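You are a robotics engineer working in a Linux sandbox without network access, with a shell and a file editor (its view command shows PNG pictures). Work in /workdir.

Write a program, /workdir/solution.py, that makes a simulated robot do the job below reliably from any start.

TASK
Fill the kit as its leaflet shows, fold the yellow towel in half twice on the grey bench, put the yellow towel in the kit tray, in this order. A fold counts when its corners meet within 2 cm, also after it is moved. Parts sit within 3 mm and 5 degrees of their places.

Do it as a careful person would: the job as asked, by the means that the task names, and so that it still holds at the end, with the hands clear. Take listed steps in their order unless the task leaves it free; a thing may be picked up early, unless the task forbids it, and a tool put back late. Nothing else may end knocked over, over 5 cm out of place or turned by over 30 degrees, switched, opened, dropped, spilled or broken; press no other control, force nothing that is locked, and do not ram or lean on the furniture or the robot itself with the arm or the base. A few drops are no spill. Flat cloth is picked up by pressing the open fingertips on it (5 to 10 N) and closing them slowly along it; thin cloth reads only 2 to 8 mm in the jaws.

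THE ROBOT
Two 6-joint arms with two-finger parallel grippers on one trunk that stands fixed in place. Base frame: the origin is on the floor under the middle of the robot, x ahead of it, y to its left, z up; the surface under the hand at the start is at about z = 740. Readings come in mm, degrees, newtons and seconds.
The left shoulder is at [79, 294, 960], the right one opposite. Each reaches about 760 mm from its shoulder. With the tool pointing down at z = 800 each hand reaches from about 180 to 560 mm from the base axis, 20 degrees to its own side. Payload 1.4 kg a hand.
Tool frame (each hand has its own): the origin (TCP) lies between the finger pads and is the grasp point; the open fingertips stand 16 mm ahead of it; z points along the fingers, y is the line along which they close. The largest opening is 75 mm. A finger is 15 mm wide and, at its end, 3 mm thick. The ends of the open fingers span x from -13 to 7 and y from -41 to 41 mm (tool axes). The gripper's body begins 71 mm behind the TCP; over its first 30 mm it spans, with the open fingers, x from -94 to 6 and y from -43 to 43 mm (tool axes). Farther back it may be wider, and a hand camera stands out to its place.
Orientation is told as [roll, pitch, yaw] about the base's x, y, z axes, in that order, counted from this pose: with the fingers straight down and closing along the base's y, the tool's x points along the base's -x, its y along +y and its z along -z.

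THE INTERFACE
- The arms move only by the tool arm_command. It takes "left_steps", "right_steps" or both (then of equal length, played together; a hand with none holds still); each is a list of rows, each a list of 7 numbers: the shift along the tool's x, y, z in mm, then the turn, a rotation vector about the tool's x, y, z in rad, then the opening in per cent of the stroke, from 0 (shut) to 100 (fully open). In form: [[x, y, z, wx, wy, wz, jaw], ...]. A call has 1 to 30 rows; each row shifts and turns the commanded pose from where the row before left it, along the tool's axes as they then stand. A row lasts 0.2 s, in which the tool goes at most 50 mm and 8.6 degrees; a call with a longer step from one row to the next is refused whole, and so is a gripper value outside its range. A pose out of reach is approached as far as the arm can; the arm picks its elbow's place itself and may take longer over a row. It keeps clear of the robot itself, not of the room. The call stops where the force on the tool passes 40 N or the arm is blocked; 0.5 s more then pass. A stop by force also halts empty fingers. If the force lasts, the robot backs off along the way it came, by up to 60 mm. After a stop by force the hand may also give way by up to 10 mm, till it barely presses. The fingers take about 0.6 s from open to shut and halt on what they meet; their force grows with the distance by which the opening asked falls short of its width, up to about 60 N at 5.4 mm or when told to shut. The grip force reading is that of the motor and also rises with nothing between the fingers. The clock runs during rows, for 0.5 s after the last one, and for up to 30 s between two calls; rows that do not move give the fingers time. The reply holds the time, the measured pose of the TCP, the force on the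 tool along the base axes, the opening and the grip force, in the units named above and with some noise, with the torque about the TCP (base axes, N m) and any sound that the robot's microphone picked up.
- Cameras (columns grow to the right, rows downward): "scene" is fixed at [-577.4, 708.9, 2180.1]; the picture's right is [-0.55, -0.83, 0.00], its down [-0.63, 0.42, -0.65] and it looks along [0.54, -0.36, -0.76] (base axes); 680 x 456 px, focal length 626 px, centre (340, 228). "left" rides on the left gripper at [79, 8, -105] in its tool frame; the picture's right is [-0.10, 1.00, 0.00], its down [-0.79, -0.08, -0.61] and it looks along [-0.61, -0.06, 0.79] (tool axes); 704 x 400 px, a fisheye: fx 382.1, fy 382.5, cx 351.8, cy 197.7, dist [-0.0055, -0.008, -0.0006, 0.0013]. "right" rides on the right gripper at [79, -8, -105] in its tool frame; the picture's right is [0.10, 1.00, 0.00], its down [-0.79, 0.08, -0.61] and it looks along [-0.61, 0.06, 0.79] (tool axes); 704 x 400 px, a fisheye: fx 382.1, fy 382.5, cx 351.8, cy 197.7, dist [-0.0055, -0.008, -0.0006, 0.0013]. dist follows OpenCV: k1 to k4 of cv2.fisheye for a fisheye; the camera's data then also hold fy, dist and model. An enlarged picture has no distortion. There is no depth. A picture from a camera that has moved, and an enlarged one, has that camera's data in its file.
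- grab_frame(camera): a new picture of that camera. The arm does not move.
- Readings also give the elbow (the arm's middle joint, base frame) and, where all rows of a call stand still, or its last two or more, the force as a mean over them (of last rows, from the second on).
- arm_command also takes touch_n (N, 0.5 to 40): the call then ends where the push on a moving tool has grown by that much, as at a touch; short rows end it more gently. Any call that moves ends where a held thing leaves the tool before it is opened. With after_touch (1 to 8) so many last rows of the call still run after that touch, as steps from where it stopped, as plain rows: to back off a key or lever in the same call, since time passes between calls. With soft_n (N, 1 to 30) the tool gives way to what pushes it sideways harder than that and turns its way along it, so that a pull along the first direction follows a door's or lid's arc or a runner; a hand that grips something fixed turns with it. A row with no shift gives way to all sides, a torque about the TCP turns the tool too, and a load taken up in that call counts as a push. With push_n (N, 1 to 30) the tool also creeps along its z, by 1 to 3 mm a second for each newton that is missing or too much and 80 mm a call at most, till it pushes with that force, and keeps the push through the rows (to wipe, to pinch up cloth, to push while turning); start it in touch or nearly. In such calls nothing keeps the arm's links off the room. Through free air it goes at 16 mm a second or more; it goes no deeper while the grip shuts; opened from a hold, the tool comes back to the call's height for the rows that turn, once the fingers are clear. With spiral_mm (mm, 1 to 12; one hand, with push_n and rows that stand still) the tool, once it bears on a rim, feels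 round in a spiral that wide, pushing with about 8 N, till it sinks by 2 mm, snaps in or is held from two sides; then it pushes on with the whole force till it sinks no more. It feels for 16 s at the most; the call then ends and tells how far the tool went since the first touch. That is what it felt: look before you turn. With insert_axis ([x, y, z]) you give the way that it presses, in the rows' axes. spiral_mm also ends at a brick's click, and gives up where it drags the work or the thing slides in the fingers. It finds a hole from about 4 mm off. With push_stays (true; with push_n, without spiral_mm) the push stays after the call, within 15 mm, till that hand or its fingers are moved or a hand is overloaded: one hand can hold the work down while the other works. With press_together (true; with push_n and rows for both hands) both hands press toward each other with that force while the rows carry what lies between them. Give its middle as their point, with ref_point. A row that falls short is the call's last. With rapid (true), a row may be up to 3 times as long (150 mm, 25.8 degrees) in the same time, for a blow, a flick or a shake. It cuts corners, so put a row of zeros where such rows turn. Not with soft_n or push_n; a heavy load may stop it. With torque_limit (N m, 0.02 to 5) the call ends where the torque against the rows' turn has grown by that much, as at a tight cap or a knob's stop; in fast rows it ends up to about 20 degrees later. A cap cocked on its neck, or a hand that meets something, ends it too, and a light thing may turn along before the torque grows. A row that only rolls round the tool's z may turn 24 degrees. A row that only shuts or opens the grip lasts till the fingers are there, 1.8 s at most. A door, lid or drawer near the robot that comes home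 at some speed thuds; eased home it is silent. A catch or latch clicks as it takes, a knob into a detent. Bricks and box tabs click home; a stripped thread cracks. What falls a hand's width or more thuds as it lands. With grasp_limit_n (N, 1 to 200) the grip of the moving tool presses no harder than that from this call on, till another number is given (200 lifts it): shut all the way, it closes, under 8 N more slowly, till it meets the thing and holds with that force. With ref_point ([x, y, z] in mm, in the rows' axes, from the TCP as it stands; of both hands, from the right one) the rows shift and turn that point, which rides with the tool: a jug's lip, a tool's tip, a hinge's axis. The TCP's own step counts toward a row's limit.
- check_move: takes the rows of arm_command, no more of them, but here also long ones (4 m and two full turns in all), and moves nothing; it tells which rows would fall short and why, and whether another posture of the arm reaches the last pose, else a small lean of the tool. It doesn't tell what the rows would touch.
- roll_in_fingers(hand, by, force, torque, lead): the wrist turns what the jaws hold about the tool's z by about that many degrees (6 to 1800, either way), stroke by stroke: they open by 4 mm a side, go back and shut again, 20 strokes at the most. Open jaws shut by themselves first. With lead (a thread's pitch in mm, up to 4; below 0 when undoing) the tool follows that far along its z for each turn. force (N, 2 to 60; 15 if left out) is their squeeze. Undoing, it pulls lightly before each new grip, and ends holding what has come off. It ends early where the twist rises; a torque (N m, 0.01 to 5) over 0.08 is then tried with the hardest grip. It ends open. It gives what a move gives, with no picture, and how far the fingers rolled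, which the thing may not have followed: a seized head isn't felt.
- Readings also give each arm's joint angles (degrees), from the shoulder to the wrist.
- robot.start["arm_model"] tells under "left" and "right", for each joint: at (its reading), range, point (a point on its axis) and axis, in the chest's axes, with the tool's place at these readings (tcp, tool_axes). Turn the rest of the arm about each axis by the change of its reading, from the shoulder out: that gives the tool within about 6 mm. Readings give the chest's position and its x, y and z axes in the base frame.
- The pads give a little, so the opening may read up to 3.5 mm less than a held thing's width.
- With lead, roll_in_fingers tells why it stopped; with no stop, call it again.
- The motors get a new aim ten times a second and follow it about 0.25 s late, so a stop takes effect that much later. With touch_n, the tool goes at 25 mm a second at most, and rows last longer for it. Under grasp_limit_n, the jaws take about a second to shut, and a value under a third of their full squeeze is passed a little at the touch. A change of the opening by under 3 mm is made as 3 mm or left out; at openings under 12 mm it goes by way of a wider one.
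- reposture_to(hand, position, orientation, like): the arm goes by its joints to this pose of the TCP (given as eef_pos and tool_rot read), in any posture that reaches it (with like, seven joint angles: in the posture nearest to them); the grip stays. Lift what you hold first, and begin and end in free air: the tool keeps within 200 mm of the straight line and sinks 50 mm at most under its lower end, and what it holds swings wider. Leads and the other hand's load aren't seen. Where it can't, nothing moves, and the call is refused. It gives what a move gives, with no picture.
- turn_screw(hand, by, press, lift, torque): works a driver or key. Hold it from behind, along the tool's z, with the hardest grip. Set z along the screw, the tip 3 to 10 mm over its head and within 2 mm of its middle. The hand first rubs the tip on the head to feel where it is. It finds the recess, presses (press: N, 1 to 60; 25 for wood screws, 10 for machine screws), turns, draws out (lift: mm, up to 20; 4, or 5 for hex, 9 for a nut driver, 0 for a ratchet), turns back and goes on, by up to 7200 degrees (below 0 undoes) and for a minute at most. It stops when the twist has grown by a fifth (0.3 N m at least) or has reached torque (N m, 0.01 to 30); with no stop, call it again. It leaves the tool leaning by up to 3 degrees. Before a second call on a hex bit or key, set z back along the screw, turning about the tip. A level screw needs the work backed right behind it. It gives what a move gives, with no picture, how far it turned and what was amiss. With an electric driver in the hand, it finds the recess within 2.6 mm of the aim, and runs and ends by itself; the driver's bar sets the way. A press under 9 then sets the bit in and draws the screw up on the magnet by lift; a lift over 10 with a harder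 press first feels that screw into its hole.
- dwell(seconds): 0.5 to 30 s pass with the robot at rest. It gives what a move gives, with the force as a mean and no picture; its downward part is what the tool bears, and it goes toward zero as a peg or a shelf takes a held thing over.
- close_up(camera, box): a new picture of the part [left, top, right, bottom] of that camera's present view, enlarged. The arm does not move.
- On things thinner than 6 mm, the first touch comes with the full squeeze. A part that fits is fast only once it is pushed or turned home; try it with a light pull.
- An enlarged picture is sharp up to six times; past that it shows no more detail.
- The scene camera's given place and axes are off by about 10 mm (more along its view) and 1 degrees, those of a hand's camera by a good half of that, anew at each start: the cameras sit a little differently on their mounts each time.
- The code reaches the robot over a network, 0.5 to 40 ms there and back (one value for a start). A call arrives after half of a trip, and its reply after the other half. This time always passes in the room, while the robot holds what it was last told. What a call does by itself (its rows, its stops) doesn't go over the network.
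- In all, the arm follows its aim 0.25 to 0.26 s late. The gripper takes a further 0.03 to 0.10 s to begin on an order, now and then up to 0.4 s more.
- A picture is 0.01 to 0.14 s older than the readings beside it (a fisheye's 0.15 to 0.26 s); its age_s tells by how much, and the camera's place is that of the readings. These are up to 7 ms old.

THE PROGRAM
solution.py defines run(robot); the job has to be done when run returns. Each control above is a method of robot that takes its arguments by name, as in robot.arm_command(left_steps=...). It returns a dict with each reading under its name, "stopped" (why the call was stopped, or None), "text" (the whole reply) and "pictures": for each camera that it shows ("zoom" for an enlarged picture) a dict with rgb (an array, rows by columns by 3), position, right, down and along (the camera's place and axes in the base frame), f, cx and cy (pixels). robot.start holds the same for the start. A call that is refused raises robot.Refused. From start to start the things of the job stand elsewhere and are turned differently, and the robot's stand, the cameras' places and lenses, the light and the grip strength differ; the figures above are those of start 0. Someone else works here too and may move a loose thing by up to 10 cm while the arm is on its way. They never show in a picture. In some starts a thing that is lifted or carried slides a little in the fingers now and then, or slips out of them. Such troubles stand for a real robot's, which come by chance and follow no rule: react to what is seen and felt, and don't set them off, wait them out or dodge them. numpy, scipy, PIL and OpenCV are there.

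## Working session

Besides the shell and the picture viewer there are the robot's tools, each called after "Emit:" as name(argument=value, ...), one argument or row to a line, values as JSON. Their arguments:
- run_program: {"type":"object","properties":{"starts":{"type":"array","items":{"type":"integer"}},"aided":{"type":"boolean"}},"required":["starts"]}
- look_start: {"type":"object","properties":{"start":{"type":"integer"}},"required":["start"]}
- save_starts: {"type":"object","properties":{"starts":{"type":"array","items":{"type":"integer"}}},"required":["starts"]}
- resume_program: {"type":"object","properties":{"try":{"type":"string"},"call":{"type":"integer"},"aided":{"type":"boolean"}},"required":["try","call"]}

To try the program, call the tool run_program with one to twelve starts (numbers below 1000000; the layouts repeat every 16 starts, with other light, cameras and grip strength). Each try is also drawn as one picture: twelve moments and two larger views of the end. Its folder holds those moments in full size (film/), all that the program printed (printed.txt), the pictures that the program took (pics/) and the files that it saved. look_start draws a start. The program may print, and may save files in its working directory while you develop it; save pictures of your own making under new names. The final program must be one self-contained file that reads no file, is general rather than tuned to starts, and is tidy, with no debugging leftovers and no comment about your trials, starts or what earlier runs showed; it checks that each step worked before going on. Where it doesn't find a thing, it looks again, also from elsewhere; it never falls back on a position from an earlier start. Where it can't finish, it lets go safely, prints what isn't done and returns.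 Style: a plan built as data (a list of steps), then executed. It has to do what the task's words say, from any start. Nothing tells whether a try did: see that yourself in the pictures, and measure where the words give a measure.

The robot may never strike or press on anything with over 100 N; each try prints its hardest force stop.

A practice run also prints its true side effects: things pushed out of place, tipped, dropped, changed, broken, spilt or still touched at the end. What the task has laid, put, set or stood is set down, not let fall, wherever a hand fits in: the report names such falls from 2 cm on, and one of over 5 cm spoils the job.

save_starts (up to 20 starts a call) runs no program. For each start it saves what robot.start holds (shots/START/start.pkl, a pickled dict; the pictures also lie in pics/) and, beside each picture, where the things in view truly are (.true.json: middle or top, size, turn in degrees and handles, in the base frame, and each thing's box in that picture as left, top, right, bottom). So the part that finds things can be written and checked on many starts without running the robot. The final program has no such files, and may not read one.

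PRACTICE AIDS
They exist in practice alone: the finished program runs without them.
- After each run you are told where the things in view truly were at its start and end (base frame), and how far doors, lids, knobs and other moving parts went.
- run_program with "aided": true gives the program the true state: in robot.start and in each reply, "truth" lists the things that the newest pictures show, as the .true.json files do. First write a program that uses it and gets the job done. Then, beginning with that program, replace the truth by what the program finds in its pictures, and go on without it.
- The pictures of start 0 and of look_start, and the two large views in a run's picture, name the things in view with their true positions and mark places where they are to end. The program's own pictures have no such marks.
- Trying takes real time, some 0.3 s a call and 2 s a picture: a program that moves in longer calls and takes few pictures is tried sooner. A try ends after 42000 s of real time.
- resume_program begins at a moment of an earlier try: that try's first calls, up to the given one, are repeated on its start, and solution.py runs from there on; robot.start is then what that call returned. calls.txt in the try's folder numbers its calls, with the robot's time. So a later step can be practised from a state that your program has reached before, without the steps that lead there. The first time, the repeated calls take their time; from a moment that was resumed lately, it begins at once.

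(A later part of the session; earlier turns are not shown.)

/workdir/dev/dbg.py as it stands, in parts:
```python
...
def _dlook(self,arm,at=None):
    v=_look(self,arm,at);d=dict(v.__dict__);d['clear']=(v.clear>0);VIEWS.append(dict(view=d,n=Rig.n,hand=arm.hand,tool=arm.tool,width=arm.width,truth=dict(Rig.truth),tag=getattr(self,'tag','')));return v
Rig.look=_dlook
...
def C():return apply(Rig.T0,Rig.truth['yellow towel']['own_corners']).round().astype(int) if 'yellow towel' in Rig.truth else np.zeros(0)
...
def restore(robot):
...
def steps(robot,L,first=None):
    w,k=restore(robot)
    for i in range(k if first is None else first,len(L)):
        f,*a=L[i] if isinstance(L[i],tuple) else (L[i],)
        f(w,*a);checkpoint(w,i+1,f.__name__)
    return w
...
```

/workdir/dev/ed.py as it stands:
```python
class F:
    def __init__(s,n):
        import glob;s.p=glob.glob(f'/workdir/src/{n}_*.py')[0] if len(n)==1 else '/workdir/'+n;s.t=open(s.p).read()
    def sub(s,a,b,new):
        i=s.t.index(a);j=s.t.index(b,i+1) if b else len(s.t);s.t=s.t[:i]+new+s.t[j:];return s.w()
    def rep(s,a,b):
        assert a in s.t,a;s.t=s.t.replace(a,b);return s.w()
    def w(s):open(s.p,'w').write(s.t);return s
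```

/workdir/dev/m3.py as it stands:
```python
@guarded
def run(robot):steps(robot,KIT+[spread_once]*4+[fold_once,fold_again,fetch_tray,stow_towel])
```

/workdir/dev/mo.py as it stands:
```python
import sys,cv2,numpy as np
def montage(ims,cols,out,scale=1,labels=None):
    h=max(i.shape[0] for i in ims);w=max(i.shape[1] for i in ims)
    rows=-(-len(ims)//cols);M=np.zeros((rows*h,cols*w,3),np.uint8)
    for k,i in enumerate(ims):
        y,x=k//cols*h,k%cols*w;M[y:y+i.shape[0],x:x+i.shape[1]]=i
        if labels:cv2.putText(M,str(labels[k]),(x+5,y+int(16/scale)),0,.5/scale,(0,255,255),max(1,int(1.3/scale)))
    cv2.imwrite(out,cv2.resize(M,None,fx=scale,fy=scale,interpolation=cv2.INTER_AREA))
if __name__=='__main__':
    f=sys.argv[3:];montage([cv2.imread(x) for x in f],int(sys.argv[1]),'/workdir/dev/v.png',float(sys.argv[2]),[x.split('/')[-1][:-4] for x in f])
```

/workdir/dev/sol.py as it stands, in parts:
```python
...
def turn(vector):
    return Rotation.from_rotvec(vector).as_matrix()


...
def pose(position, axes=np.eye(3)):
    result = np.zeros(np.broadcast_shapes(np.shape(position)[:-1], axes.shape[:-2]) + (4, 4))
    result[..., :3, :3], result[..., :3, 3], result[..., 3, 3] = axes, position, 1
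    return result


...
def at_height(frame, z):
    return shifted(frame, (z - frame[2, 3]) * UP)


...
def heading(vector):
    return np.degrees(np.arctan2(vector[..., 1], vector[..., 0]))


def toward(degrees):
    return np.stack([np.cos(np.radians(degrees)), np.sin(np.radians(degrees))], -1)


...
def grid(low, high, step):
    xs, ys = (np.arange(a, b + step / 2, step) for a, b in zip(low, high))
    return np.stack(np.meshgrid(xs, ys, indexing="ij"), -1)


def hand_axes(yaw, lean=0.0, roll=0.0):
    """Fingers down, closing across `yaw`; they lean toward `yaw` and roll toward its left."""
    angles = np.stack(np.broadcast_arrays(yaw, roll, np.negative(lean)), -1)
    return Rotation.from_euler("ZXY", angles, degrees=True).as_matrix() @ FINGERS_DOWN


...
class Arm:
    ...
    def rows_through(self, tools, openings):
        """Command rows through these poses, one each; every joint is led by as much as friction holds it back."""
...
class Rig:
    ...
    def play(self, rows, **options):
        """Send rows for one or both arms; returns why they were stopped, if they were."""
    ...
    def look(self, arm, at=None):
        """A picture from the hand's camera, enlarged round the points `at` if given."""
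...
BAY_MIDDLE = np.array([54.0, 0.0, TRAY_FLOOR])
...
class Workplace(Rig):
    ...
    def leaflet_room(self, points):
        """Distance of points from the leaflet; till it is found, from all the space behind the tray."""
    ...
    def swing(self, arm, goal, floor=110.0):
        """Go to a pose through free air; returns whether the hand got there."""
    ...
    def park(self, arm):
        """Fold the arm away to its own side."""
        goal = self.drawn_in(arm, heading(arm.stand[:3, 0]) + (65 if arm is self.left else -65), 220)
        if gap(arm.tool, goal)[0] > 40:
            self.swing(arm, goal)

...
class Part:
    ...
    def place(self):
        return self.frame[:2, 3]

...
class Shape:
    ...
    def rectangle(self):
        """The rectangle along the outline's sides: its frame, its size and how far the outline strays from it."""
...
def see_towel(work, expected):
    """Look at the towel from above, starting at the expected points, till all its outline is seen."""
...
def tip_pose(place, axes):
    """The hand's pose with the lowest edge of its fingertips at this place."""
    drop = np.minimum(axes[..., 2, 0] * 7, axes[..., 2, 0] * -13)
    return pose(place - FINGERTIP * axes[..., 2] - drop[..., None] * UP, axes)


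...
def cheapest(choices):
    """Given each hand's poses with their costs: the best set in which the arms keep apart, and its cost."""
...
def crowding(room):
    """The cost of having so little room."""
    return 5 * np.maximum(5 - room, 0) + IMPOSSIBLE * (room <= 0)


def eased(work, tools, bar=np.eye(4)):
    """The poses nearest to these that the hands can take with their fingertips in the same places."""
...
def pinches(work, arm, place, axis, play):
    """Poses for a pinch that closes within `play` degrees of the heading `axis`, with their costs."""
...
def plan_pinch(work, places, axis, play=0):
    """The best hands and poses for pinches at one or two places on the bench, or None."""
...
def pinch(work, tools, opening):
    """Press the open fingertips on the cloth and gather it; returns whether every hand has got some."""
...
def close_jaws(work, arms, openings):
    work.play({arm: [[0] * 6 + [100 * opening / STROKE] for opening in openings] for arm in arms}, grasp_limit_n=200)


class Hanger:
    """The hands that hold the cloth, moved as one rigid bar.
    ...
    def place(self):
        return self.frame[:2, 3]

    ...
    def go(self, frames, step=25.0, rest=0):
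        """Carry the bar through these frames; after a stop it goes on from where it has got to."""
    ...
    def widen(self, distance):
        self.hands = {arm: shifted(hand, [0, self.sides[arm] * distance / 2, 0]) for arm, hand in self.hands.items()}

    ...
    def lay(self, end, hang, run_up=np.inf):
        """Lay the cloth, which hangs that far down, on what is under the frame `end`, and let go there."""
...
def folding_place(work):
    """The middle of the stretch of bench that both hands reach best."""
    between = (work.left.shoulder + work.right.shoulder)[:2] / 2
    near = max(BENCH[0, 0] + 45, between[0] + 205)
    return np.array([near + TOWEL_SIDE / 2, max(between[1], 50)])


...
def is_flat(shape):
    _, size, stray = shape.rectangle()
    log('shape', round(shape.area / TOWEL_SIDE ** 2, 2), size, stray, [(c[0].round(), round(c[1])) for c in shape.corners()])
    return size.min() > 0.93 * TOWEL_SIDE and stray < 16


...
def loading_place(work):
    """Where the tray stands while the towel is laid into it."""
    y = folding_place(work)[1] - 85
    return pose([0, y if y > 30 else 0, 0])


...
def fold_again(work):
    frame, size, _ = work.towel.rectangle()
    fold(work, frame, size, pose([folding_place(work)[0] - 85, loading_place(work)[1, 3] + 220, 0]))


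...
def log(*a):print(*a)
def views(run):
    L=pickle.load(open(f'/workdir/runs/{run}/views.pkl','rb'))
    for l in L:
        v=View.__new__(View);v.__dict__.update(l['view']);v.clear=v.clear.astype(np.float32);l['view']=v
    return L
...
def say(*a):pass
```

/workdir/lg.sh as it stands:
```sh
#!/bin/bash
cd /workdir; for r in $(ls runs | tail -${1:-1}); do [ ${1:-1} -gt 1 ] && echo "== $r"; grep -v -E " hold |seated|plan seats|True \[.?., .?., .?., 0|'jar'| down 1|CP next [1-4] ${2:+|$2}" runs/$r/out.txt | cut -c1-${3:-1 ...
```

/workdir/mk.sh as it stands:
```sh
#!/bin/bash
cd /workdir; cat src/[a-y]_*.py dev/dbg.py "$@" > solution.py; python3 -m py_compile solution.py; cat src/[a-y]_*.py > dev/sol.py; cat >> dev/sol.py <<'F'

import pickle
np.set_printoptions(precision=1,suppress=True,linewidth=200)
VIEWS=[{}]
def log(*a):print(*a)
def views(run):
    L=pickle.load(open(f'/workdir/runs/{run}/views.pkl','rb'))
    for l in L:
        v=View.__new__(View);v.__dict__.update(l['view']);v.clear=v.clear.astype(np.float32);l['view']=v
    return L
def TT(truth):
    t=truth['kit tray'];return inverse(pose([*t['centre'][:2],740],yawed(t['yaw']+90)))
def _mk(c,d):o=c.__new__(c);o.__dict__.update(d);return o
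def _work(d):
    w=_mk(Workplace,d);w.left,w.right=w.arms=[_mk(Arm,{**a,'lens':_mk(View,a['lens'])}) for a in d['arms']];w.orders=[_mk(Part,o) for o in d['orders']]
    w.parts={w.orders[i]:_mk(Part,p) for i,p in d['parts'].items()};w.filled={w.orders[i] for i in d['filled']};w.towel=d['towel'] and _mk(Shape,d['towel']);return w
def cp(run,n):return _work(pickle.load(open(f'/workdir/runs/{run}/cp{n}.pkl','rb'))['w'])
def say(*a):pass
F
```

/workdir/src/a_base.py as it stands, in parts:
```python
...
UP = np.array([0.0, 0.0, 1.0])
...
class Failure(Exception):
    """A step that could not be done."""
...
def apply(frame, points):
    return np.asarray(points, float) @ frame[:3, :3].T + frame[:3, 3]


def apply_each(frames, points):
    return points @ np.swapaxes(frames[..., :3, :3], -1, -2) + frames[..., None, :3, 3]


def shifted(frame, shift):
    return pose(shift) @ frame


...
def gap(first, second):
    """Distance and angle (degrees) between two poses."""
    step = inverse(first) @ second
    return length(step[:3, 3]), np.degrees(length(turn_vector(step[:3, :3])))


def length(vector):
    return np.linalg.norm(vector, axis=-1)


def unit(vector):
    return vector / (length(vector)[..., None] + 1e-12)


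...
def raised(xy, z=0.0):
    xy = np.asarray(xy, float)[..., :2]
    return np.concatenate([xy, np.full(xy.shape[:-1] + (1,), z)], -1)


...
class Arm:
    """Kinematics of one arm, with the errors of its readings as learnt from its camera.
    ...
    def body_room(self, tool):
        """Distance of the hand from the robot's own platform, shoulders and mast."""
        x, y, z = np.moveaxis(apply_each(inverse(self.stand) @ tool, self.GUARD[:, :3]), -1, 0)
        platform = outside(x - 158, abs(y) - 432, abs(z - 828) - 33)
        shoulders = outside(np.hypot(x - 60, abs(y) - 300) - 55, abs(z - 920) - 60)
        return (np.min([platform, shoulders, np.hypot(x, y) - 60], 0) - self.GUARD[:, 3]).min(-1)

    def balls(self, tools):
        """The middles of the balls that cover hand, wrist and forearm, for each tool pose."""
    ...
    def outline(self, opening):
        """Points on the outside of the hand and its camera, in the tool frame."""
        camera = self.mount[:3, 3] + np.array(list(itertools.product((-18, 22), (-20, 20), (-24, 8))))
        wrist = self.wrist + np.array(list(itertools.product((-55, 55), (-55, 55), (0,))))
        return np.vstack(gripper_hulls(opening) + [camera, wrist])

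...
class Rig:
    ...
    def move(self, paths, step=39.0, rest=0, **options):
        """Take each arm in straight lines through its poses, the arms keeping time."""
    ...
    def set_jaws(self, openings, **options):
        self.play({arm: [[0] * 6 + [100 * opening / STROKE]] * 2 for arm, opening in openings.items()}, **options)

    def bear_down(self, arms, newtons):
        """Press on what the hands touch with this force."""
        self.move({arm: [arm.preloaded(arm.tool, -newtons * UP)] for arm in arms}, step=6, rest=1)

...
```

```bash
cd /workdir/dev; cat > k2.py <<'E'
@guarded
def run(robot):
    w,k=restore(robot);a=w.left;first=True
    def trial(p,axis,op,F,un,n,shift=0):
        nonlocal first
        t,c=pinches(w,a,raised(p),axis,0);t=t[np.argmin(c)];a.jaw=op
        if first or gap(a.tool,t)[1]>40:w.swing(a,shifted(t,50*UP),60);first=False
        w.move({a:[shifted(t,25*UP)]},rest=2);w.move({a:[shifted(t,UP)]},step=6);w.bear_down([a],F)
        z=apply(a.tool,[[0,op/2,16],[0,-op/2,16]])[:,2]
        close_jaws(w,[a],np.linspace(op,un,n+1)[1:]);w1=a.width
        w.bear_down([a],0);close_jaws(w,[a],[un*.7,un*.4,0,0]);w2=a.width
        w.move({a:[shifted(t,15*UP)]},step=8,rest=1);log('T',p,axis,'op',op,'F',F,'un',un,'n',n,'lean',round(np.degrees(np.arccos(-t[2,2]*.99999))),z,'->',w1,w2,a.width)
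        w.move({a:[shifted(t,UP)]},step=8);w.bear_down([a],F);close_jaws(w,[a],np.linspace(0,op,7)[1:]);w.move({a:[shifted(t,30*UP)]})
    trial([30,156],0,56,7,20,6)
    trial([-70,156],0,75,7,20,10)
    trial([120,156],0,56,16,20,6)
    trial([30,120],0,56,7,0,25)
    trial([-70,120],0,75,16,0,25)
    trial([120,120],0,56,3,0,10)
    trial([-20,156],0,75,12,0,3)
    trial([80,156],0,75,24,12,10)
    log(C())
    trial([30,172],90,56,7,20,6)
    trial([-70,172],90,56,14,0,10)
    trial([120,160],90,75,10,12,10)
    log(C());see_towel(w,w.towel.points)
E
cd ..; ./mk.sh dev/k2.py
```

```text
(no output)
```

Emit:
resume_program(
  try="052_start12",
  call=248,
  aided=true,
)

```text
start 12: the program ran to its end; ended at 730 s after 127 calls; force stops 0; side effects: none; picture: runs/053_start12/film.png
truly, at the start (base frame, mm): red plum stamp middle [544.0, -384.0, 760.0], turned -145.0 degrees; blue wave stamp middle [236.0, -366.0, 760.0], turned -152.0 degrees; green pine stamp middle [437.0, -390.0, 760.0], turned 10.0 degrees; purple iris stamp middle [486.0, -334.0, 760.0], turned -20.0 degrees; red ink jar middle [313.0, -261.0, 760.0], turned 162.0 degrees; blue ink jar middle [334.0, -370.0, 760.0], turned -70.0 degrees; green ink jar middle [480.0, -277.0, 760.0], turned 2.0 degrees; yellow towel middle [368.0, 324.0, 759.0], its own corners [[394.0, 341.0, 741.0], [380.0, 239.0, 746.0], [397.0, 271.0, 793.0], [275.0, 432.0, 741.0]], 26% lying open; grey bench top [535.0, 80.0, 740.0], turned 90.0 degrees; kit tray top [449.0, -105.0, 745.0], turned 90.0 degrees; kit tray middle [395.0, -105.0, 753.0], turned -90.0 degrees
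truly, at the end (base frame, mm): red plum stamp middle [266.0, -317.0, 765.0], turned -91.0 degrees; blue wave stamp middle [265.0, -369.0, 765.0], turned -91.0 degrees; green pine stamp middle [263.0, -421.0, 765.0], turned -91.0 degrees; purple iris stamp middle [262.0, -475.0, 765.0], turned -91.0 degrees; red ink jar middle [316.0, -333.0, 765.0], turned -127.0 degrees; blue ink jar middle [314.0, -396.0, 765.0], turned -86.0 degrees; green ink jar middle [314.0, -462.0, 765.0], turned -45.0 degrees; yellow towel middle [409.0, 36.0, 745.0], its own corners [[548.0, 121.0, 745.0], [282.0, 107.0, 750.0], [247.0, 99.0, 745.0], [536.0, 133.0, 741.0]], 48% lying open; grey bench top [535.0, 80.0, 740.0], turned 90.0 degrees; kit tray top [454.0, -399.0, 745.0], turned 89.0 degrees; kit tray middle [400.0, -398.0, 753.0], turned -91.0 degrees
```

```bash
cd /workdir; ./lg.sh 1 'refind|take '; cd dev; python3 vs.py 1 5 0.8
```

```text
256: T [30, 156] 0 op 56 F 7 un 20 n 6 lean 0 [2.2 2.5] -> 20.4 2.2 2.2
265: STOP stopped in row 4 left hand: the held thing left the tool; the commanded pose is now the measured one
267: T [-70, 156] 0 op 75 F 7 un 20 n 10 lean 0 [2.5 3.1] -> 20.6 9.4 9.2
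275: STOP stopped in row 5 left hand: the held thing left the tool; the commanded pose is now the measured one
278: T [120, 156] 0 op 56 F 16 un 20 n 6 lean 9 [1.5 1.3] -> 27.0 2.2 2.2
289: T [30, 120] 0 op 56 F 7 un 0 n 25 lean 0 [1.3 2.3] -> 2.0 2.0 2.0
300: T [-70, 120] 0 op 75 F 16 un 0 n 25 lean 0 [0.5 1.8] -> 3.2 3.2 3.2
311: T [120, 120] 0 op 56 F 3 un 0 n 10 lean 18 [4.4 5.6] -> 2.0 2.0 2.0
322: T [-20, 156] 0 op 75 F 12 un 0 n 3 lean 0 [1.3 2.8] -> 7.1 3.1 3.1
332: STOP stopped in row 1 left hand: the held thing left the tool; the commanded pose is now the measured one
333: T [80, 156] 0 op 75 F 24 un 12 n 10 lean 0 [-1.6 -0.4] -> 14.5 7.1 2.9
337: [[153 222 3]
 [-103 207 10]
 [-136 201 1]
 [153 218 1]]
345: T [30, 172] 90 op 56 F 7 un 20 n 6 lean 0 [3. 2.6] -> 18.5 2.4 2.4
356: T [-70, 172] 90 op 56 F 14 un 0 n 10 lean 0 [2.3 1.8] -> 4.2 4.2 4.2
367: T [120, 160] 90 op 75 F 10 un 12 n 10 lean 9 [2.5 1.8] -> 11.1 3.7 3.7
371: [[153 226 5]
 [-113 212 10]
 [-148 204 5]
 [141 238 1]]
375: real time 1032Traceback (most recent call last):
  File "/workdir/dev/vs.py", line 18, in <module>
    T=pickle.load(open('../runs/'+r+'/'+[f for f in os.listdir('../runs/'+r) if f.startswith('cp')][0],'rb'))['T0']
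                                        ~~~~~~~~~~~~~~~~~~~~~~~~~~~~~~~~~~~~~~~~~~~~~~~~~~~~~~~~~~~^^^
IndexError: list index out of range
```

```bash
cd /workdir/dev; sed -i "s|T=pickle.load(open('../runs/'+r+'/'+\[f for f in os.listdir('../runs/'+r) if f.startswith('cp')\]\[0\],'rb'))\['T0'\]|T=v['T0']|" vs.py; sed -i "s/truth=dict(Rig.truth),tag=/truth=dict(Rig.truth),T0=getattr(Rig,'T0',None),tag=/" dbg.py; cat > k3.py <<'E'
def snap(w,tag='snap'):
    w.tag=tag
    for a in w.arms:w.look(a)
def bite(w,edges,inwards,d,tilt,F=12,un=10):
    op=d+14;ch={}
    for a,e,h in zip(w.arms,edges,inwards):
        p=raised(e[:2]+(d-op/2)*toward(h));t,c=pinches(w,a,p,h,0)
        ch[a]=pose(p,turn(np.radians(tilt)*raised(toward(h-90))))@pose(-p)@t,c
    tools,c=cheapest(ch);log('cost',c,[t[:3,2]*57 for t in tools.values()])
    for a,h in zip(w.arms,inwards):a.jaw=op;w.swing(a,shifted(tools[a],raised(-45*toward(h),70)),120)
    w.move({a:[shifted(t,45*UP),shifted(t,12*UP)] for a,t in tools.items()},step=20,rest=1)
    w.move({a:[shifted(t,UP)] for a,t in tools.items()},step=6);w.bear_down(tools,F);snap(w)
    log('tips',[apply(a.tool,[[0,op/2,16],[0,-op/2,16]])[:,1:] for a in w.arms])
    O=np.linspace(op,un,int((op-un)/3.2)+1)[1:]
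    w.play({a:a.rows_through([shifted(a.aim,raised((op-o)/2*toward(h))) for o in O],O) for a,h in zip(w.arms,inwards)},grasp_limit_n=200)
    log('tips',[apply(a.tool,[[0,a.width/2,16],[0,-a.width/2,16]])[:,1:] for a in w.arms]);snap(w)
    w.bear_down(tools,0);close_jaws(w,tools,[0,0,0]);say(w,'shut');snap(w)
    return tools
def fold2(w,d,tilt):
    f,s,_=w.towel.rectangle();h=heading(f[:3,0])
    tools=bite(w,apply(f,[[0,s[1]/2,0],[0,-s[1]/2,0]]),[h-90,h+90],d,tilt)
    H=Hanger(w,tools,0);H.go([at_height(H.frame,s[0]/2+15)],18)
    end=pose([folding_place(w)[0]-85,loading_place(w)[1,3]+220,0])
    H.lay(end,s[0]/2-5);is_flat(see_towel(w,apply(end,raised(grid([-40,-110],[200,110],30)).reshape(-1,3))))
@guarded
def run(robot):steps(robot,[(fold2,25,2.5)],0)
E
cd ..; ./mk.sh dev/k3.py; cat > dev/vn.py <<'E'
from sol import *
from mo import montage
import sys,os,re
r=sorted(os.listdir('../runs'))[-1]
S=[v for v in views(r) if v['tag']=='snap'];S=S[::2]+S[1::2]
montage([v['view'].rgb[60:290,215:490,::-1].copy() for v in S],len(S)//2,'v1.png',float(sys.argv[1]),[f"{v['n']} {v['hand']}" for v in S])
E
```

```text
(no output)
```

Emit:
resume_program(
  try="052_start12",
  call=248,
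  aided=true,
)

```text
start 12: the program ran to its end; ended at 506 s after 24 calls; force stops 0; side effects: none; picture: runs/054_start12/film.png
truly, at the start (base frame, mm): red plum stamp middle [544.0, -384.0, 760.0], turned -145.0 degrees; blue wave stamp middle [236.0, -366.0, 760.0], turned -152.0 degrees; green pine stamp middle [437.0, -390.0, 760.0], turned 10.0 degrees; purple iris stamp middle [486.0, -334.0, 760.0], turned -20.0 degrees; red ink jar middle [313.0, -261.0, 760.0], turned 162.0 degrees; blue ink jar middle [334.0, -370.0, 760.0], turned -70.0 degrees; green ink jar middle [480.0, -277.0, 760.0], turned 2.0 degrees; yellow towel middle [368.0, 324.0, 759.0], its own corners [[394.0, 341.0, 741.0], [380.0, 239.0, 746.0], [397.0, 271.0, 793.0], [275.0, 432.0, 741.0]], 26% lying open; grey bench top [535.0, 80.0, 740.0], turned 90.0 degrees; kit tray top [449.0, -105.0, 745.0], turned 90.0 degrees; kit tray middle [395.0, -105.0, 753.0], turned -90.0 degrees
truly, at the end (base frame, mm): red plum stamp middle [266.0, -317.0, 765.0], turned -91.0 degrees; blue wave stamp middle [265.0, -369.0, 765.0], turned -91.0 degrees; green pine stamp middle [263.0, -421.0, 765.0], turned -91.0 degrees; purple iris stamp middle [262.0, -475.0, 765.0], turned -91.0 degrees; red ink jar middle [316.0, -333.0, 765.0], turned -127.0 degrees; blue ink jar middle [314.0, -396.0, 765.0], turned -86.0 degrees; green ink jar middle [314.0, -462.0, 765.0], turned -45.0 degrees; yellow towel middle [399.0, 79.0, 751.0], its own corners [[473.0, 176.0, 741.0], [428.0, 197.0, 741.0], [458.0, 38.0, 741.0], [489.0, 9.0, 750.0]], 33% lying open; grey bench top [535.0, 80.0, 740.0], turned 90.0 degrees; kit tray top [454.0, -399.0, 745.0], turned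 89.0 degrees; kit tray middle [400.0, -398.0, 753.0], turned -91.0 degrees
```

```bash
cd /workdir; ./lg.sh 1 'refind|take ' | tr '\n' ' '; cd dev; python3 vs.py 1 5 0.8; python3 vn.py 1.2
```

```text
248: cost 11.79 [[0.1, -2.5, -56.9], [-0.1, 2.5, -56.9]] 255: tips [[[202.7, -0.3],  [163.8, 1.4]], [[41.6, 1.4],  [2.6, -0.2]]] 256: tips [[[179.2, 1.6],  [167.6, 2.]], [[42.5, 1.1],  [29.9, 0.5]]] 259: STOP stopped in row 7 left hand: the held thing left the tool; the commanded pose is now the measured one 260: shut 1.7, 15 2.0, 4 [[182, 184, 5], [-126, 185, 14], [-133, 179, 1], [182, 183, 1]] 264: hung 1.7, 194 2.0, 182 [[191, 275, 70], [94, 315, 58], [78, 153, 1], [136, 140, 20]] 267: REACH ['left hand o: row 4 row 4: the arm would meet the other arm; short by 11.0 mm and 1.0 degrees', 'right hand n: row 4 row 4: the arm would meet the other arm; short by 13.0 mm and 268: laid 21.8, 124 21.9, 118 [[78, 281, 1], [33, 302, 1], [63, 143, 1], [94, 114, 10]] 271: shape 0.33 [160. 223.2] 36.24 [[-83., 138.], 121, [43., 60.], 100, [96., 111.], 116, [76., 279.], 101, [24., 302.], 150, [-82., 289.], 102] 272: real time 103 
```

View /workdir/dev/v1.png

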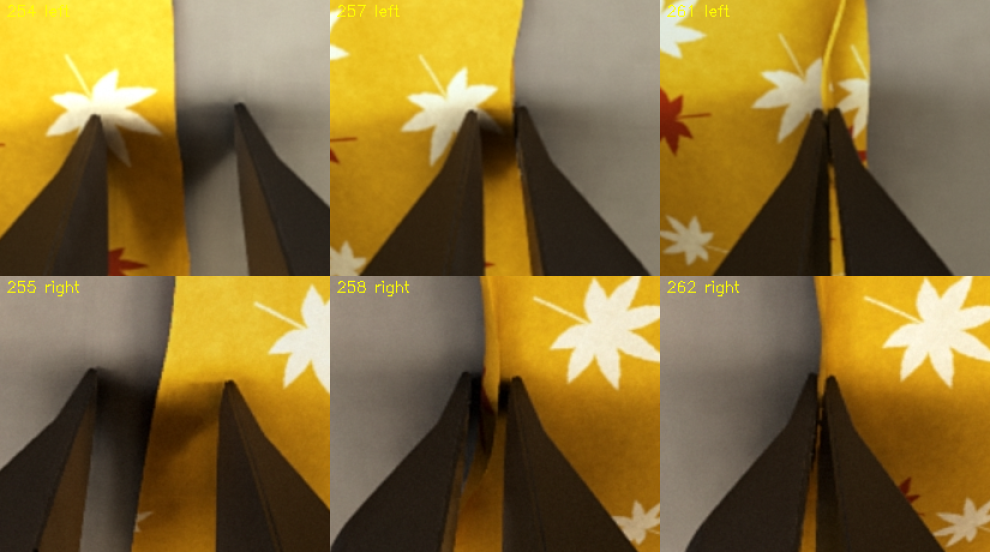

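```bash
cd /workdir/dev; python3 - <<'E'
from ed import F
F('h').sub("    close_jaws(work, tools, np.linspace(opening, 20","    say(work, 'shut')","    close_jaws(work, tools, [*np.arange(opening, 0, -5), 0, 0])\n")
E
cat > k3.py <<'E'
def ridge(w,d,op):
    f,s,_=w.towel.rectangle();h=heading(f[:3,0]);a=w.right
    tools,c=cheapest({a:pinches(w,a,apply(f,[0,d-s[1]/2,0]),h,0)});log(c,heading(-tools[a][:3,0]))
    pinch(w,tools,op)
    w.swing(w.left,eased(w,{w.left:f@pose([0,130,70],hand_axes(-90,15))})[w.left],120);w.tag='snap';w.look(w.left)
    for dy,z in ((0,8),(0,30),(-25,30),(-50,30),(-80,50)):
        w.move({a:[shifted(tools[a],[0,dy,z])]},step=8,rest=1);say(w,(dy,z));w.look(w.left)
@guarded
def run(robot):steps(robot,[(ridge,40,56)],0)
E
cd ..; ./mk.sh dev/k3.py; cat > dev/vn.py <<'E'
from sol import *
from mo import montage
import sys,os,re
r=sorted(os.listdir('../runs'))[-1]
S=[v for v in views(r) if v['tag']=='snap']
montage([v['view'].rgb[:300,100:604,::-1].copy() for v in S],min(len(S),int(sys.argv[1])),'v1.png',float(sys.argv[2]),[f"{v['n']} {v['hand']}" for v in S])
E
```

```text
(no output)
```

Emit:
resume_program(
  try="052_start12",
  call=248,
  aided=true,
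)

```text
start 12: the program ran to its end; ended at 498 s after 22 calls; force stops 0; side effects: kit towel is still touched; picture: runs/055_start12/film.png
truly, at the start (base frame, mm): red plum stamp middle [544.0, -384.0, 760.0], turned -145.0 degrees; blue wave stamp middle [236.0, -366.0, 760.0], turned -152.0 degrees; green pine stamp middle [437.0, -390.0, 760.0], turned 10.0 degrees; purple iris stamp middle [486.0, -334.0, 760.0], turned -20.0 degrees; red ink jar middle [313.0, -261.0, 760.0], turned 162.0 degrees; blue ink jar middle [334.0, -370.0, 760.0], turned -70.0 degrees; green ink jar middle [480.0, -277.0, 760.0], turned 2.0 degrees; yellow towel middle [368.0, 324.0, 759.0], its own corners [[394.0, 341.0, 741.0], [380.0, 239.0, 746.0], [397.0, 271.0, 793.0], [275.0, 432.0, 741.0]], 26% lying open; grey bench top [535.0, 80.0, 740.0], turned 90.0 degrees; kit tray top [449.0, -105.0, 745.0], turned 90.0 degrees; kit tray middle [395.0, -105.0, 753.0], turned -90.0 degrees
truly, at the end (base frame, mm): red plum stamp middle [266.0, -317.0, 765.0], turned -91.0 degrees; blue wave stamp middle [265.0, -369.0, 765.0], turned -91.0 degrees; green pine stamp middle [263.0, -421.0, 765.0], turned -91.0 degrees; purple iris stamp middle [262.0, -475.0, 765.0], turned -91.0 degrees; red ink jar middle [316.0, -333.0, 765.0], turned -127.0 degrees; blue ink jar middle [314.0, -396.0, 765.0], turned -86.0 degrees; green ink jar middle [314.0, -462.0, 765.0], turned -45.0 degrees; yellow towel middle [415.0, -75.0, 746.0], its own corners [[541.0, 6.0, 745.0], [289.0, 4.0, 756.0], [271.0, 3.0, 741.0], [553.0, 8.0, 741.0]], 46% lying open; grey bench top [535.0, 80.0, 740.0], turned 90.0 degrees; kit tray top [454.0, -399.0, 745.0], turned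 89.0 degrees; kit tray middle [400.0, -398.0, 753.0], turned -91.0 degrees; kit leaflet middle [728.0, -167.0, 873.0], turned -96.0 degrees
```

```bash
cd /workdir; ./lg.sh 1 'refind|take '; cd dev; python3 vn.py 3 0.75
```

```text
248: 11.06 91.27
254: pressed 22.1, 200 55.9, 2 [[-0.1, 1.5, 1.7]]
255: shut 22.1, 200 2.0, 1 [[175, 173, 4], [-118, 171, 15], [-132, 168, 1], [181, 175, 1]]
256: REACH ['left hand o: row 25 row 25: the arm would meet the other arm; short by 3.0 mm and 1.0 degrees']
256: RESYNC 57.11, 6.50
257: REACH ['left hand o: row 2 row 2: the arm would meet the other arm; short by 16.0 mm and 4.0 degrees']
257: RESYNC 56.20, 6.40
258: REACH ['left hand o: row 4 row 4: the arm would meet the other arm; short by 5.0 mm and 1.0 degrees']
258: RESYNC 99.89, 0.84
260: REACH ['right hand n: row 1 row 1: the arm would meet the other arm; short by 14.0 mm and 1.0 degrees']
260: 0, 8 22.1, 154 2.0, 2 [[175, 173, 4], [-118, 171, 15], [-132, 168, 1], [181, 175, 1]]
262: REACH ['right hand n: row 1 row 1: the arm would meet the other arm; short by 13.0 mm and 1.0 degrees']
262: 0, 30 22.1, 154 2.0, 2 [[175, 173, 4], [-118, 171, 15], [-132, 168, 1], [181, 175, 1]]
264: -25, 30 22.1, 154 2.0, 5 [[165, 152, 5], [-120, 155, 15], [-134, 152, 1], [172, 153, 1]]
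266: -50, 30 22.1, 154 2.0, 7 [[160, 133, 5], [-119, 132, 15], [-135, 129, 1], [170, 134, 1]]
268: -80, 50 22.1, 154 2.0, 25 [[146, 111, 5], [-106, 109, 16], [-124, 108, 1], [158, 113, 1]]
270: real time 122
```

View /workdir/dev/v1.png

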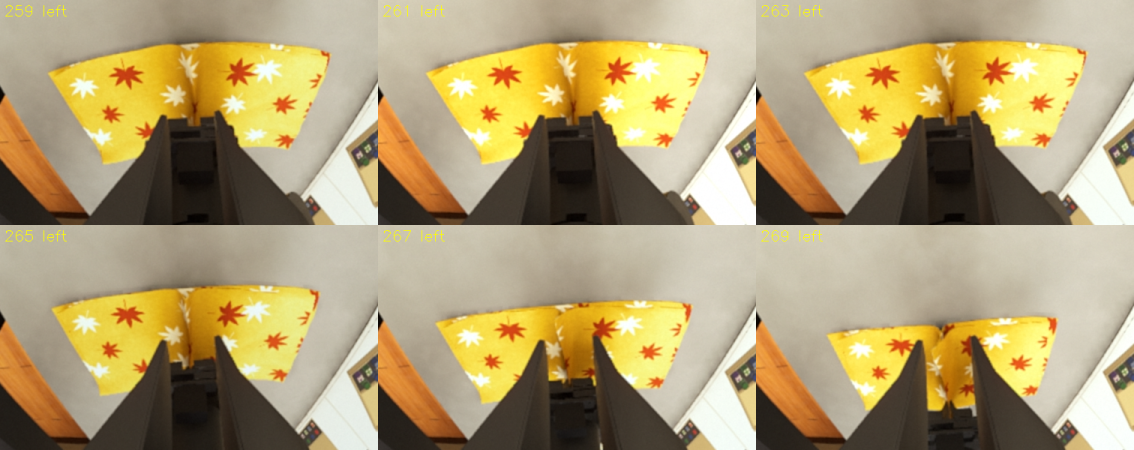

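```bash
cd /workdir/dev; cat > k3.py <<'E'
def snap(w,a):
    w.tag='snap';w.look(a)
def bite(w,a,e,h,d,tilt,F=12):
    op=d+10;p=raised(e[:2]+(d-op/2)*toward(h));t,c=pinches(w,a,p,h,0)
    t=(pose(p,turn(np.radians(tilt)*raised(toward(h-90))))@pose(-p)@t)[np.argmin(c)]
    a.jaw=op;w.swing(a,shifted(t,25*UP),50)
    w.move({a:[shifted(t,UP)]},step=6);w.bear_down([a],F)
    O=np.r_[np.linspace(op,3,int(op/4))[1:],0,0]
    w.play({a:a.rows_through([shifted(a.aim,raised((op-o)/2*toward(h))) for o in O],O)},grasp_limit_n=200)
    return op
def test(w):
    a=w.left
    for sh,d,tilt,F in ((.5,45,1.5,12),(.2,45,1.5,8),(.8,52,1.5,12),(.35,62,1,12),(.65,45,3,16),(.5,52,1.5,8)):
        c=C();e=c[2]+sh*(c[3]-c[2]);h=heading(c[3]-c[2])-90
        op=bite(w,a,e,h,d,tilt,F);t=a.tool;w1=a.width
        w.move({a:[shifted(t,raised(-20*toward(h),45))]},step=10,rest=1);snap(w,a);log(sh,d,tilt,F,w1,a.width,C().tolist())
        w.move({a:[shifted(t,raised(-20*toward(h),8))]},step=10);w.set_jaws({a:30});w.move({a:[shifted(t,raised(-30*toward(h),50))]},step=15,rest=2)
    log(C().tolist())
@guarded
def run(robot):steps(robot,[test],0)
E
cd ..; ./mk.sh dev/k3.py
```

```text
(no output)
```

Emit:
resume_program(
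  try="052_start12",
  call=248,
  aided=true,
)

```text
start 12: the program ran to its end; ended at 562 s after 55 calls; force stops 0; side effects: none; picture: runs/056_start12/film.png
truly, at the start (base frame, mm): red plum stamp middle [544.0, -384.0, 760.0], turned -145.0 degrees; blue wave stamp middle [236.0, -366.0, 760.0], turned -152.0 degrees; green pine stamp middle [437.0, -390.0, 760.0], turned 10.0 degrees; purple iris stamp middle [486.0, -334.0, 760.0], turned -20.0 degrees; red ink jar middle [313.0, -261.0, 760.0], turned 162.0 degrees; blue ink jar middle [334.0, -370.0, 760.0], turned -70.0 degrees; green ink jar middle [480.0, -277.0, 760.0], turned 2.0 degrees; yellow towel middle [368.0, 324.0, 759.0], its own corners [[394.0, 341.0, 741.0], [380.0, 239.0, 746.0], [397.0, 271.0, 793.0], [275.0, 432.0, 741.0]], 26% lying open; grey bench top [535.0, 80.0, 740.0], turned 90.0 degrees; kit tray top [449.0, -105.0, 745.0], turned 90.0 degrees; kit tray middle [395.0, -105.0, 753.0], turned -90.0 degrees
truly, at the end (base frame, mm): red plum stamp middle [266.0, -317.0, 765.0], turned -91.0 degrees; blue wave stamp middle [265.0, -369.0, 765.0], turned -91.0 degrees; green pine stamp middle [263.0, -421.0, 765.0], turned -91.0 degrees; purple iris stamp middle [262.0, -475.0, 765.0], turned -91.0 degrees; red ink jar middle [316.0, -333.0, 765.0], turned -127.0 degrees; blue ink jar middle [314.0, -396.0, 765.0], turned -86.0 degrees; green ink jar middle [314.0, -462.0, 765.0], turned -45.0 degrees; yellow towel middle [434.0, 112.0, 744.0], its own corners [[587.0, 187.0, 743.0], [302.0, 216.0, 741.0], [292.0, 201.0, 741.0], [586.0, 175.0, 741.0]], 47% lying open; kit tray top [454.0, -399.0, 745.0], turned 89.0 degrees; kit tray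 middle [400.0, -398.0, 753.0], turned -91.0 degrees; kit leaflet middle [728.0, -167.0, 873.0], turned -96.0 degrees
```

```bash
cd /workdir; ./lg.sh 1 'refind|take '; cd dev; python3 vn.py 3 0.75
```

```text
254: 0.5 45 1.5 12 6.5 5.6 [[152, 220, 1], [-103, 221, 10], [-112, 211, 1], [161, 212, 1]]
263: 0.2 45 1.5 8 3.2 3.2 [[174, 223, 2], [-105, 222, 54], [-109, 225, 44], [177, 211, 1]]
272: 0.8 52 1.5 12 3.9 3.7 [[165, 217, 48], [-103, 262, 1], [-117, 246, 1], [174, 208, 37]]
281: 0.35 62 1 12 4.9 4.9 [[182, 237, 3], [-65, 255, 20], [-82, 257, 25], [179, 225, 1]]
290: 0.65 45 3 16 3.6 3.4 [[172, 266, 28], [-90, 297, 1], [-107, 284, 1], [168, 261, 16]]
299: 0.5 52 1.5 8 9.9 9.5 [[178, 294, 1], [-80, 320, 1], [-97, 308, 1], [182, 280, 1]]
302: [[192, 292, 3], [-93, 321, 1], [-103, 306, 1], [191, 280, 1]]
303: real time 291
```

View /workdir/dev/v1.png

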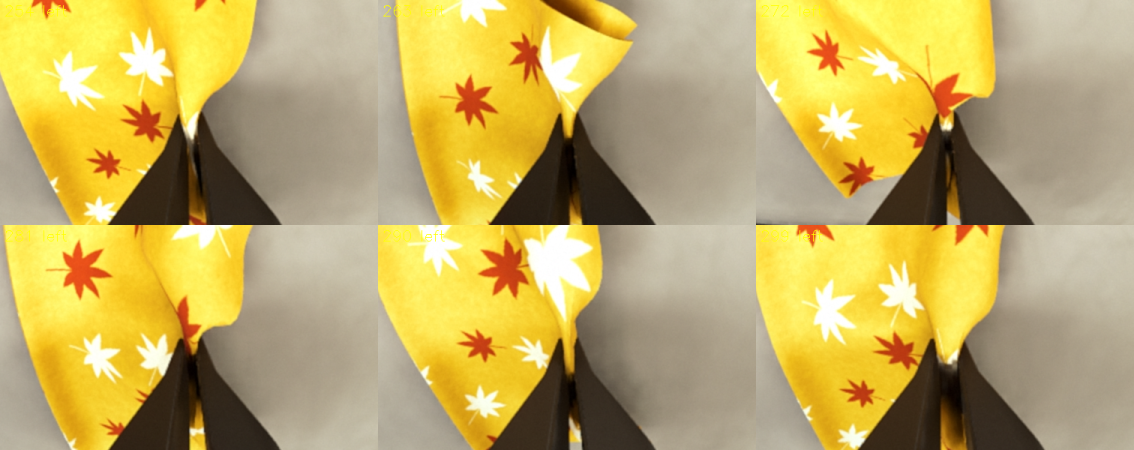

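```bash
cd /workdir/dev; python3 - <<'E'
from ed import F
h=F('h')
h.rep("PINCH_FORCE = 7.0","PINCH_FORCE = 10.0")
h.rep("def pinches(work, arm, place, axis, play):","def pinches(work, arm, place, axis, play, tilt):")
h.rep("    tools = tip_pose(place, hand_axes(axis + flip + slew, lean))\n","    tools = tip_pose(place, turn(np.radians(tilt) * raised(toward(axis - 90))) @ hand_axes(axis + flip + slew, lean))\n")
h.rep("def plan_pinch(work, places, axis, play=0):","def plan_pinch(work, places, axis, play=0, tilt=0.0):").rep("place, axis, play) for","place, axis, play, tilt) for")
h.rep("def pinch(work, tools, opening):","def pinch(work, tools, opening, pinned=np.zeros(3)):")
h.rep("    close_jaws(work, tools, [*np.arange(opening, 0, -5), 0, 0])\n","    work_jaws(work, tools, [*np.arange(opening - 4, 0, -4), 0, 0], pinned)\n")
h.sub("def close_jaws","class Hanger",'''def work_jaws(work, arms, openings, pinned):
    """Take the jaws through these openings; the finger on the side `pinned` stays in its place."""
    paths = {arm: [shifted(arm.aim, (arm.jaw - opening) / 2 * pinned) for opening in openings] for arm in arms}
    if work.play({arm: arm.rows_through(path, openings) for arm, path in paths.items()}, grasp_limit_n=200):
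        work.set_jaws({arm: openings[-1] for arm in arms})


def take_near_end(work, depth):
    """Take all layers of the folded towel by the end next to the robot, gathering `depth` of it."""
    frame, size, _ = work.towel.rectangle()
    opening = depth + 12
    places = apply(frame, [[depth - opening / 2 - size[0] / 2, side * (size[1] / 2 - 28), 0] for side in (-1, 1)])
    tools = plan_pinch(work, places, heading(frame[:3, 0]), tilt=1.5)
    if tools is None:
        raise Failure("the towel's near end cannot be reached")
    log('near end', size, [(a.hand, round(heading(-t[:3, 0])), round(t[1, 2] * 57)) for a, t in tools.items()])
    pinch(work, tools, opening, frame[:3, 0])
    return Hanger(work, tools, heading(frame[:3, 0]))


''')
h.t+='''
    def put_down(self, end, depth):
        """Undo the gathering, so that the held end comes to lie along the y axis of the frame `end`."""
        self.go([end @ pose([depth, 0, 20]), end @ pose([depth, 0, 7])], 10, 1)
        say(self.work, 'down')
        work_jaws(self.work, self.hands, np.linspace(0, depth, 7)[1:], end[:3, 0])
        say(self.work, 'open')
        self.go([end @ pose([depth / 2, 0, 60])], 12)
        self.widen(90)
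        self.go([end @ pose([depth / 2, 0, 120])])
        say(self.work, 'left')
''';h.w()
i=F('i')
i.sub("def fold_again","def fetch_tray",'''def fold_again(work):
    size, depth = work.towel.rectangle()[1], 46
    hanger = take_near_end(work, depth)
    hang = size[0] - depth
    end = pose([folding_place(work)[0] - 85, loading_place(work)[1, 3] + 220, 0])
    hanger.go([hanger.frame @ pose([60, 0, 150]), end @ pose([-35, 0, hang + 30])], rest=3)
    say(work, 'hung')
    for stations in ([(-15, hang - 3), (45, hang - 40), (150, hang - 140)], [(110, 95)], [(75, 55)]):
        hanger.go([end @ pose([x, 0, z]) for x, z in stations], 20, 1)
        say(work, stations[-1])
        work.tag = 'snap'
        for arm in work.arms:
            work.look(arm)
    c = C()
    c = c[np.argsort(c[:, 2])[:2]].mean(0)
    end = pose([c[0], c[1] - size[1] / 2, 0])
    hanger.put_down(end, depth)
    is_flat(see_towel(work, apply(end, raised(grid([-30, -110], [200, 110], 30)).reshape(-1, 3))))


''')
i.sub("    frame, size, _ = work.towel.rectangle()\n    places = apply(frame, [[14","    work.park(work.right)",'''    size, depth = work.towel.rectangle()[1], 52
    hanger = take_near_end(work, depth)
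    hang = size[0] - depth
    end = work.tray @ pose(BAY_MIDDLE - [size[0] / 2, 0, 0])
    hanger.go([hanger.frame @ pose([50, 0, 80]), hanger.frame @ pose([90, 0, hang + 55]),
               end @ pose([size[0], 0, hang + 50])], 18, 2)
    say(work, 'hung')
    hanger.go([end @ pose([depth + x * hang, 0, z * hang]) for x, z in ((1.03, 1.05), (0.75, 0.8), (0.3, 0.4))], 15)
    hanger.put_down(end, depth)
''')
E
sed -i 's/^def run(robot).*/def run(robot):steps(robot,KIT+[spread_once]*4+[fold_once,fold_again,fetch_tray,stow_towel])/' m3.py; cd ..; ./mk.sh dev/m3.py; sed -i 's/rgb\[:300,100:604,/rgb[:,:,/' dev/vn.py
```

```text
(no output)
```

Emit:
resume_program(
  try="052_start12",
  call=248,
  aided=true,
)

```text
start 12: the program ran to its end; ended at 548 s after 43 calls; force stops 0; side effects: none; picture: runs/057_start12/film.png
truly, at the start (base frame, mm): red plum stamp middle [544.0, -384.0, 760.0], turned -145.0 degrees; blue wave stamp middle [236.0, -366.0, 760.0], turned -152.0 degrees; green pine stamp middle [437.0, -390.0, 760.0], turned 10.0 degrees; purple iris stamp middle [486.0, -334.0, 760.0], turned -20.0 degrees; red ink jar middle [313.0, -261.0, 760.0], turned 162.0 degrees; blue ink jar middle [334.0, -370.0, 760.0], turned -70.0 degrees; green ink jar middle [480.0, -277.0, 760.0], turned 2.0 degrees; yellow towel middle [368.0, 324.0, 759.0], its own corners [[394.0, 341.0, 741.0], [380.0, 239.0, 746.0], [397.0, 271.0, 793.0], [275.0, 432.0, 741.0]], 26% lying open; grey bench top [535.0, 80.0, 740.0], turned 90.0 degrees; kit tray top [449.0, -105.0, 745.0], turned 90.0 degrees; kit tray middle [395.0, -105.0, 753.0], turned -90.0 degrees
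truly, at the end (base frame, mm): red plum stamp middle [257.0, -29.0, 765.0], turned -90.0 degrees; blue wave stamp middle [257.0, -81.0, 765.0], turned -90.0 degrees; green pine stamp middle [256.0, -133.0, 765.0], turned -90.0 degrees; purple iris stamp middle [255.0, -186.0, 765.0], turned -90.0 degrees; red ink jar middle [308.0, -44.0, 765.0], turned -126.0 degrees; blue ink jar middle [307.0, -107.0, 765.0], turned -85.0 degrees; green ink jar middle [306.0, -172.0, 765.0], turned -44.0 degrees; yellow towel middle [420.0, 84.0, 742.0], its own corners [[572.0, 166.0, 746.0], [264.0, 159.0, 755.0], [257.0, 152.0, 741.0], [572.0, 164.0, 741.0]], 49% lying open; grey bench top [535.0, 80.0, 740.0], turned 90.0 degrees; kit tray top [446.0, -107.0, 745.0], turned 90.0 degrees; kit tray middle [392.0, -107.0, 753.0], turned -90.0 degrees; kit leaflet middle [728.0, -167.0, 873.0], turned -96.0 degrees
```

```bash
cd /workdir; ./lg.sh 1 'refind|take '; cd dev; python3 vn.py 2 0.6; python3 vs.py 1 3 0.8
```

```text
248: near end [320. 170.5] ['right', 91, 0, 'left', -90, -40]
250: STOP stopped in row 7 left hand: the arm was blocked arm near the other arm; the commanded pose is now the measured one
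250: RESYNC 237.05, 46.33
251: REACH ['left hand o: row 2 row 2: the arm would meet the other arm; short by 7.0 mm and 1.0 degrees']
251: RESYNC 219.15, 42.64
252: REACH ['left hand o: row 2 row 2: the arm would meet the other arm; short by 27.0 mm and 7.0 degrees']
252: RESYNC 219.08, 42.64
253: REACH ['left hand o: row 1 row 1: the arm would meet the other arm; short by 21.0 mm and 4.0 degrees', 'right hand n: row 1 row 1: the arm would meet the other arm; short by 9.0 mm and 
254: STOP stopped in row 2 left hand: the arm was blocked arm near the other arm; the commanded pose is now the measured one
255: REACH ['left hand o: row 3 row 3: the arm would meet the other arm; short by 4.0 mm and 1.0 degrees']
255: pressed 58.1, 218 58.0, 64 [[-33.3, -35.6, 63.6], [117.8, 15.4, 213.4]]
256: REACH ['right hand n: row 1 row 1: the arm would meet the other arm; short by 3.0 mm and 0.0 degrees']
256: shut 54.1, 215 54.1, 62 [[183, 186, 5], [-127, 185, 15], [-134, 178, 1], [182, 185, 1]]
257: REACH ['left hand o: row 1 row 1: the arm would meet the other arm; short by 15.0 mm and 0.0 degrees', 'right hand n: row 1 row 1: the arm would meet the other arm; short by 9.0 mm and 
257: hung 0.0, 221 0.0, 77 [[183, 186, 5], [-127, 185, 15], [-134, 178, 1], [182, 185, 1]]
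258: 150, 133.97 0.0, 351 0.0, 199 [[183, 186, 5], [-127, 185, 15], [-134, 178, 1], [182, 185, 1]]
261: 110, 95 0.0, 311 0.0, 160 [[183, 186, 5], [-127, 185, 15], [-134, 178, 1], [182, 185, 1]]
264: 75, 55 0.0, 270 0.0, 118 [[183, 186, 5], [-127, 185, 15], [-134, 178, 1], [182, 185, 1]]
267: down 0.0, 222 0.0, 72 [[183, 186, 5], [-127, 185, 15], [-134, 178, 1], [182, 185, 1]]
268: open 45.6, 222 46.4, 72 [[183, 186, 5], [-127, 185, 15], [-134, 178, 1], [182, 185, 1]]
270: left 45.6, 335 46.4, 185 [[183, 186, 5], [-127, 185, 15], [-134, 178, 1], [182, 185, 1]]
276: shape 0.51 [316.2 165.4] 6.69 [[-125., 26.], 91, [185., 22.], 90, [180., 184.], 98, [-134., 180.], 89]
277: CP next 13 fold_again t 513.0 43
291: CP next 14 fetch_tray t 548.0 80
291: FAILURE the towel's near end cannot be reached
291: real time 80
```

View /workdir/dev/v1.png

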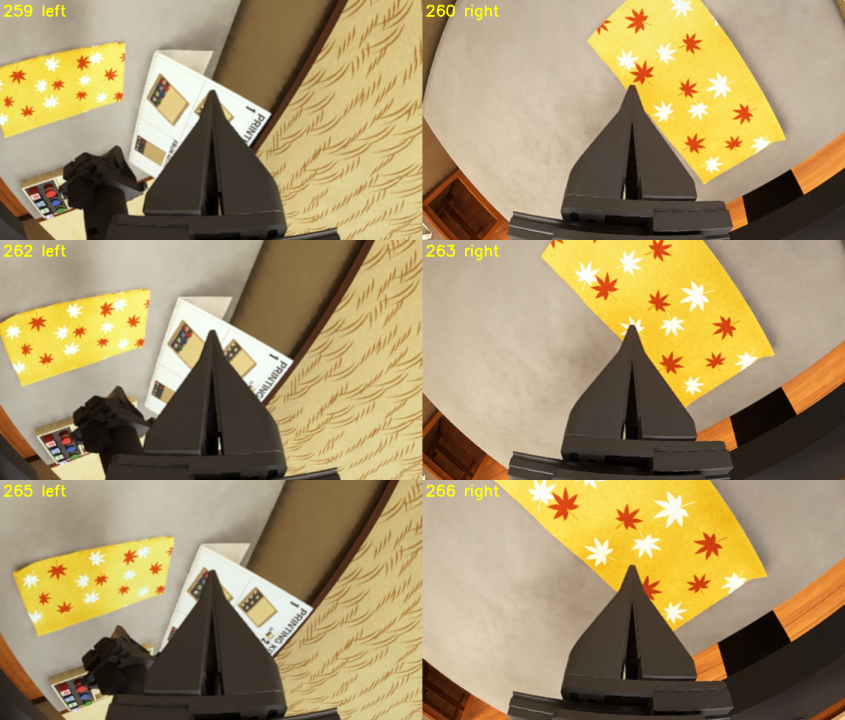

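```bash
cd /workdir/dev; python3 - <<'E'
from ed import F
h=F('h')
h.sub("    above = {}\n","    work.move({arm: [shifted(tool, 55",'''    middle = np.mean([tool[:3, 3] for tool in tools.values()], 0)
    above = {arm: shifted(tools[arm], 45 * unit(tools[arm][:3, 3] - middle) + 70 * UP) for arm in work.arms if arm in tools}
    for arm, tool in eased(work, above).items():
        arm.jaw = opening
        if not work.swing(arm, tool, 120):
            return False
''')
h.sub("        first, second = (arm.balls","    best = np.unravel",'''        total = np.add.outer(*costs) + crowding(arms_apart(*zip(choices, tools)) / 5)
''')
F('a').rep("class Rig:",'''def arms_apart(first, second):
    """The room between two arms, each given with its tool poses, for every pair of poses."""
    ones, others = (arm.balls(tools) for arm, tools in (first, second))
    distances = length(ones[:, None, :, None] - others[:, None])
    return (distances - np.add.outer(Arm.BALL_RADII, Arm.BALL_RADII)).min((2, 3))


class Rig:''').rep('''    def call(self, control''','''    def other(self, arm):
        return self.right if arm is self.left else self.left

    def call(self, control''')
c=F('c')
c.sub("            room = np.minimum(self.leaflet_room(apply_each(path","            routes.append",'''            room = np.min([self.leaflet_room(apply_each(path, arm.outline(arm.width))).min(1) - 45,
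                           arm.body_room(path) - 5, arms_apart((arm, path), (other, other.tool[None]))[:, 0] - 25], 0)
''').rep("        routes = []\n","        routes, other = [], self.other(arm)\n")
E
cd ..; ./mk.sh dev/m3.py
```

```text
(no output)
```

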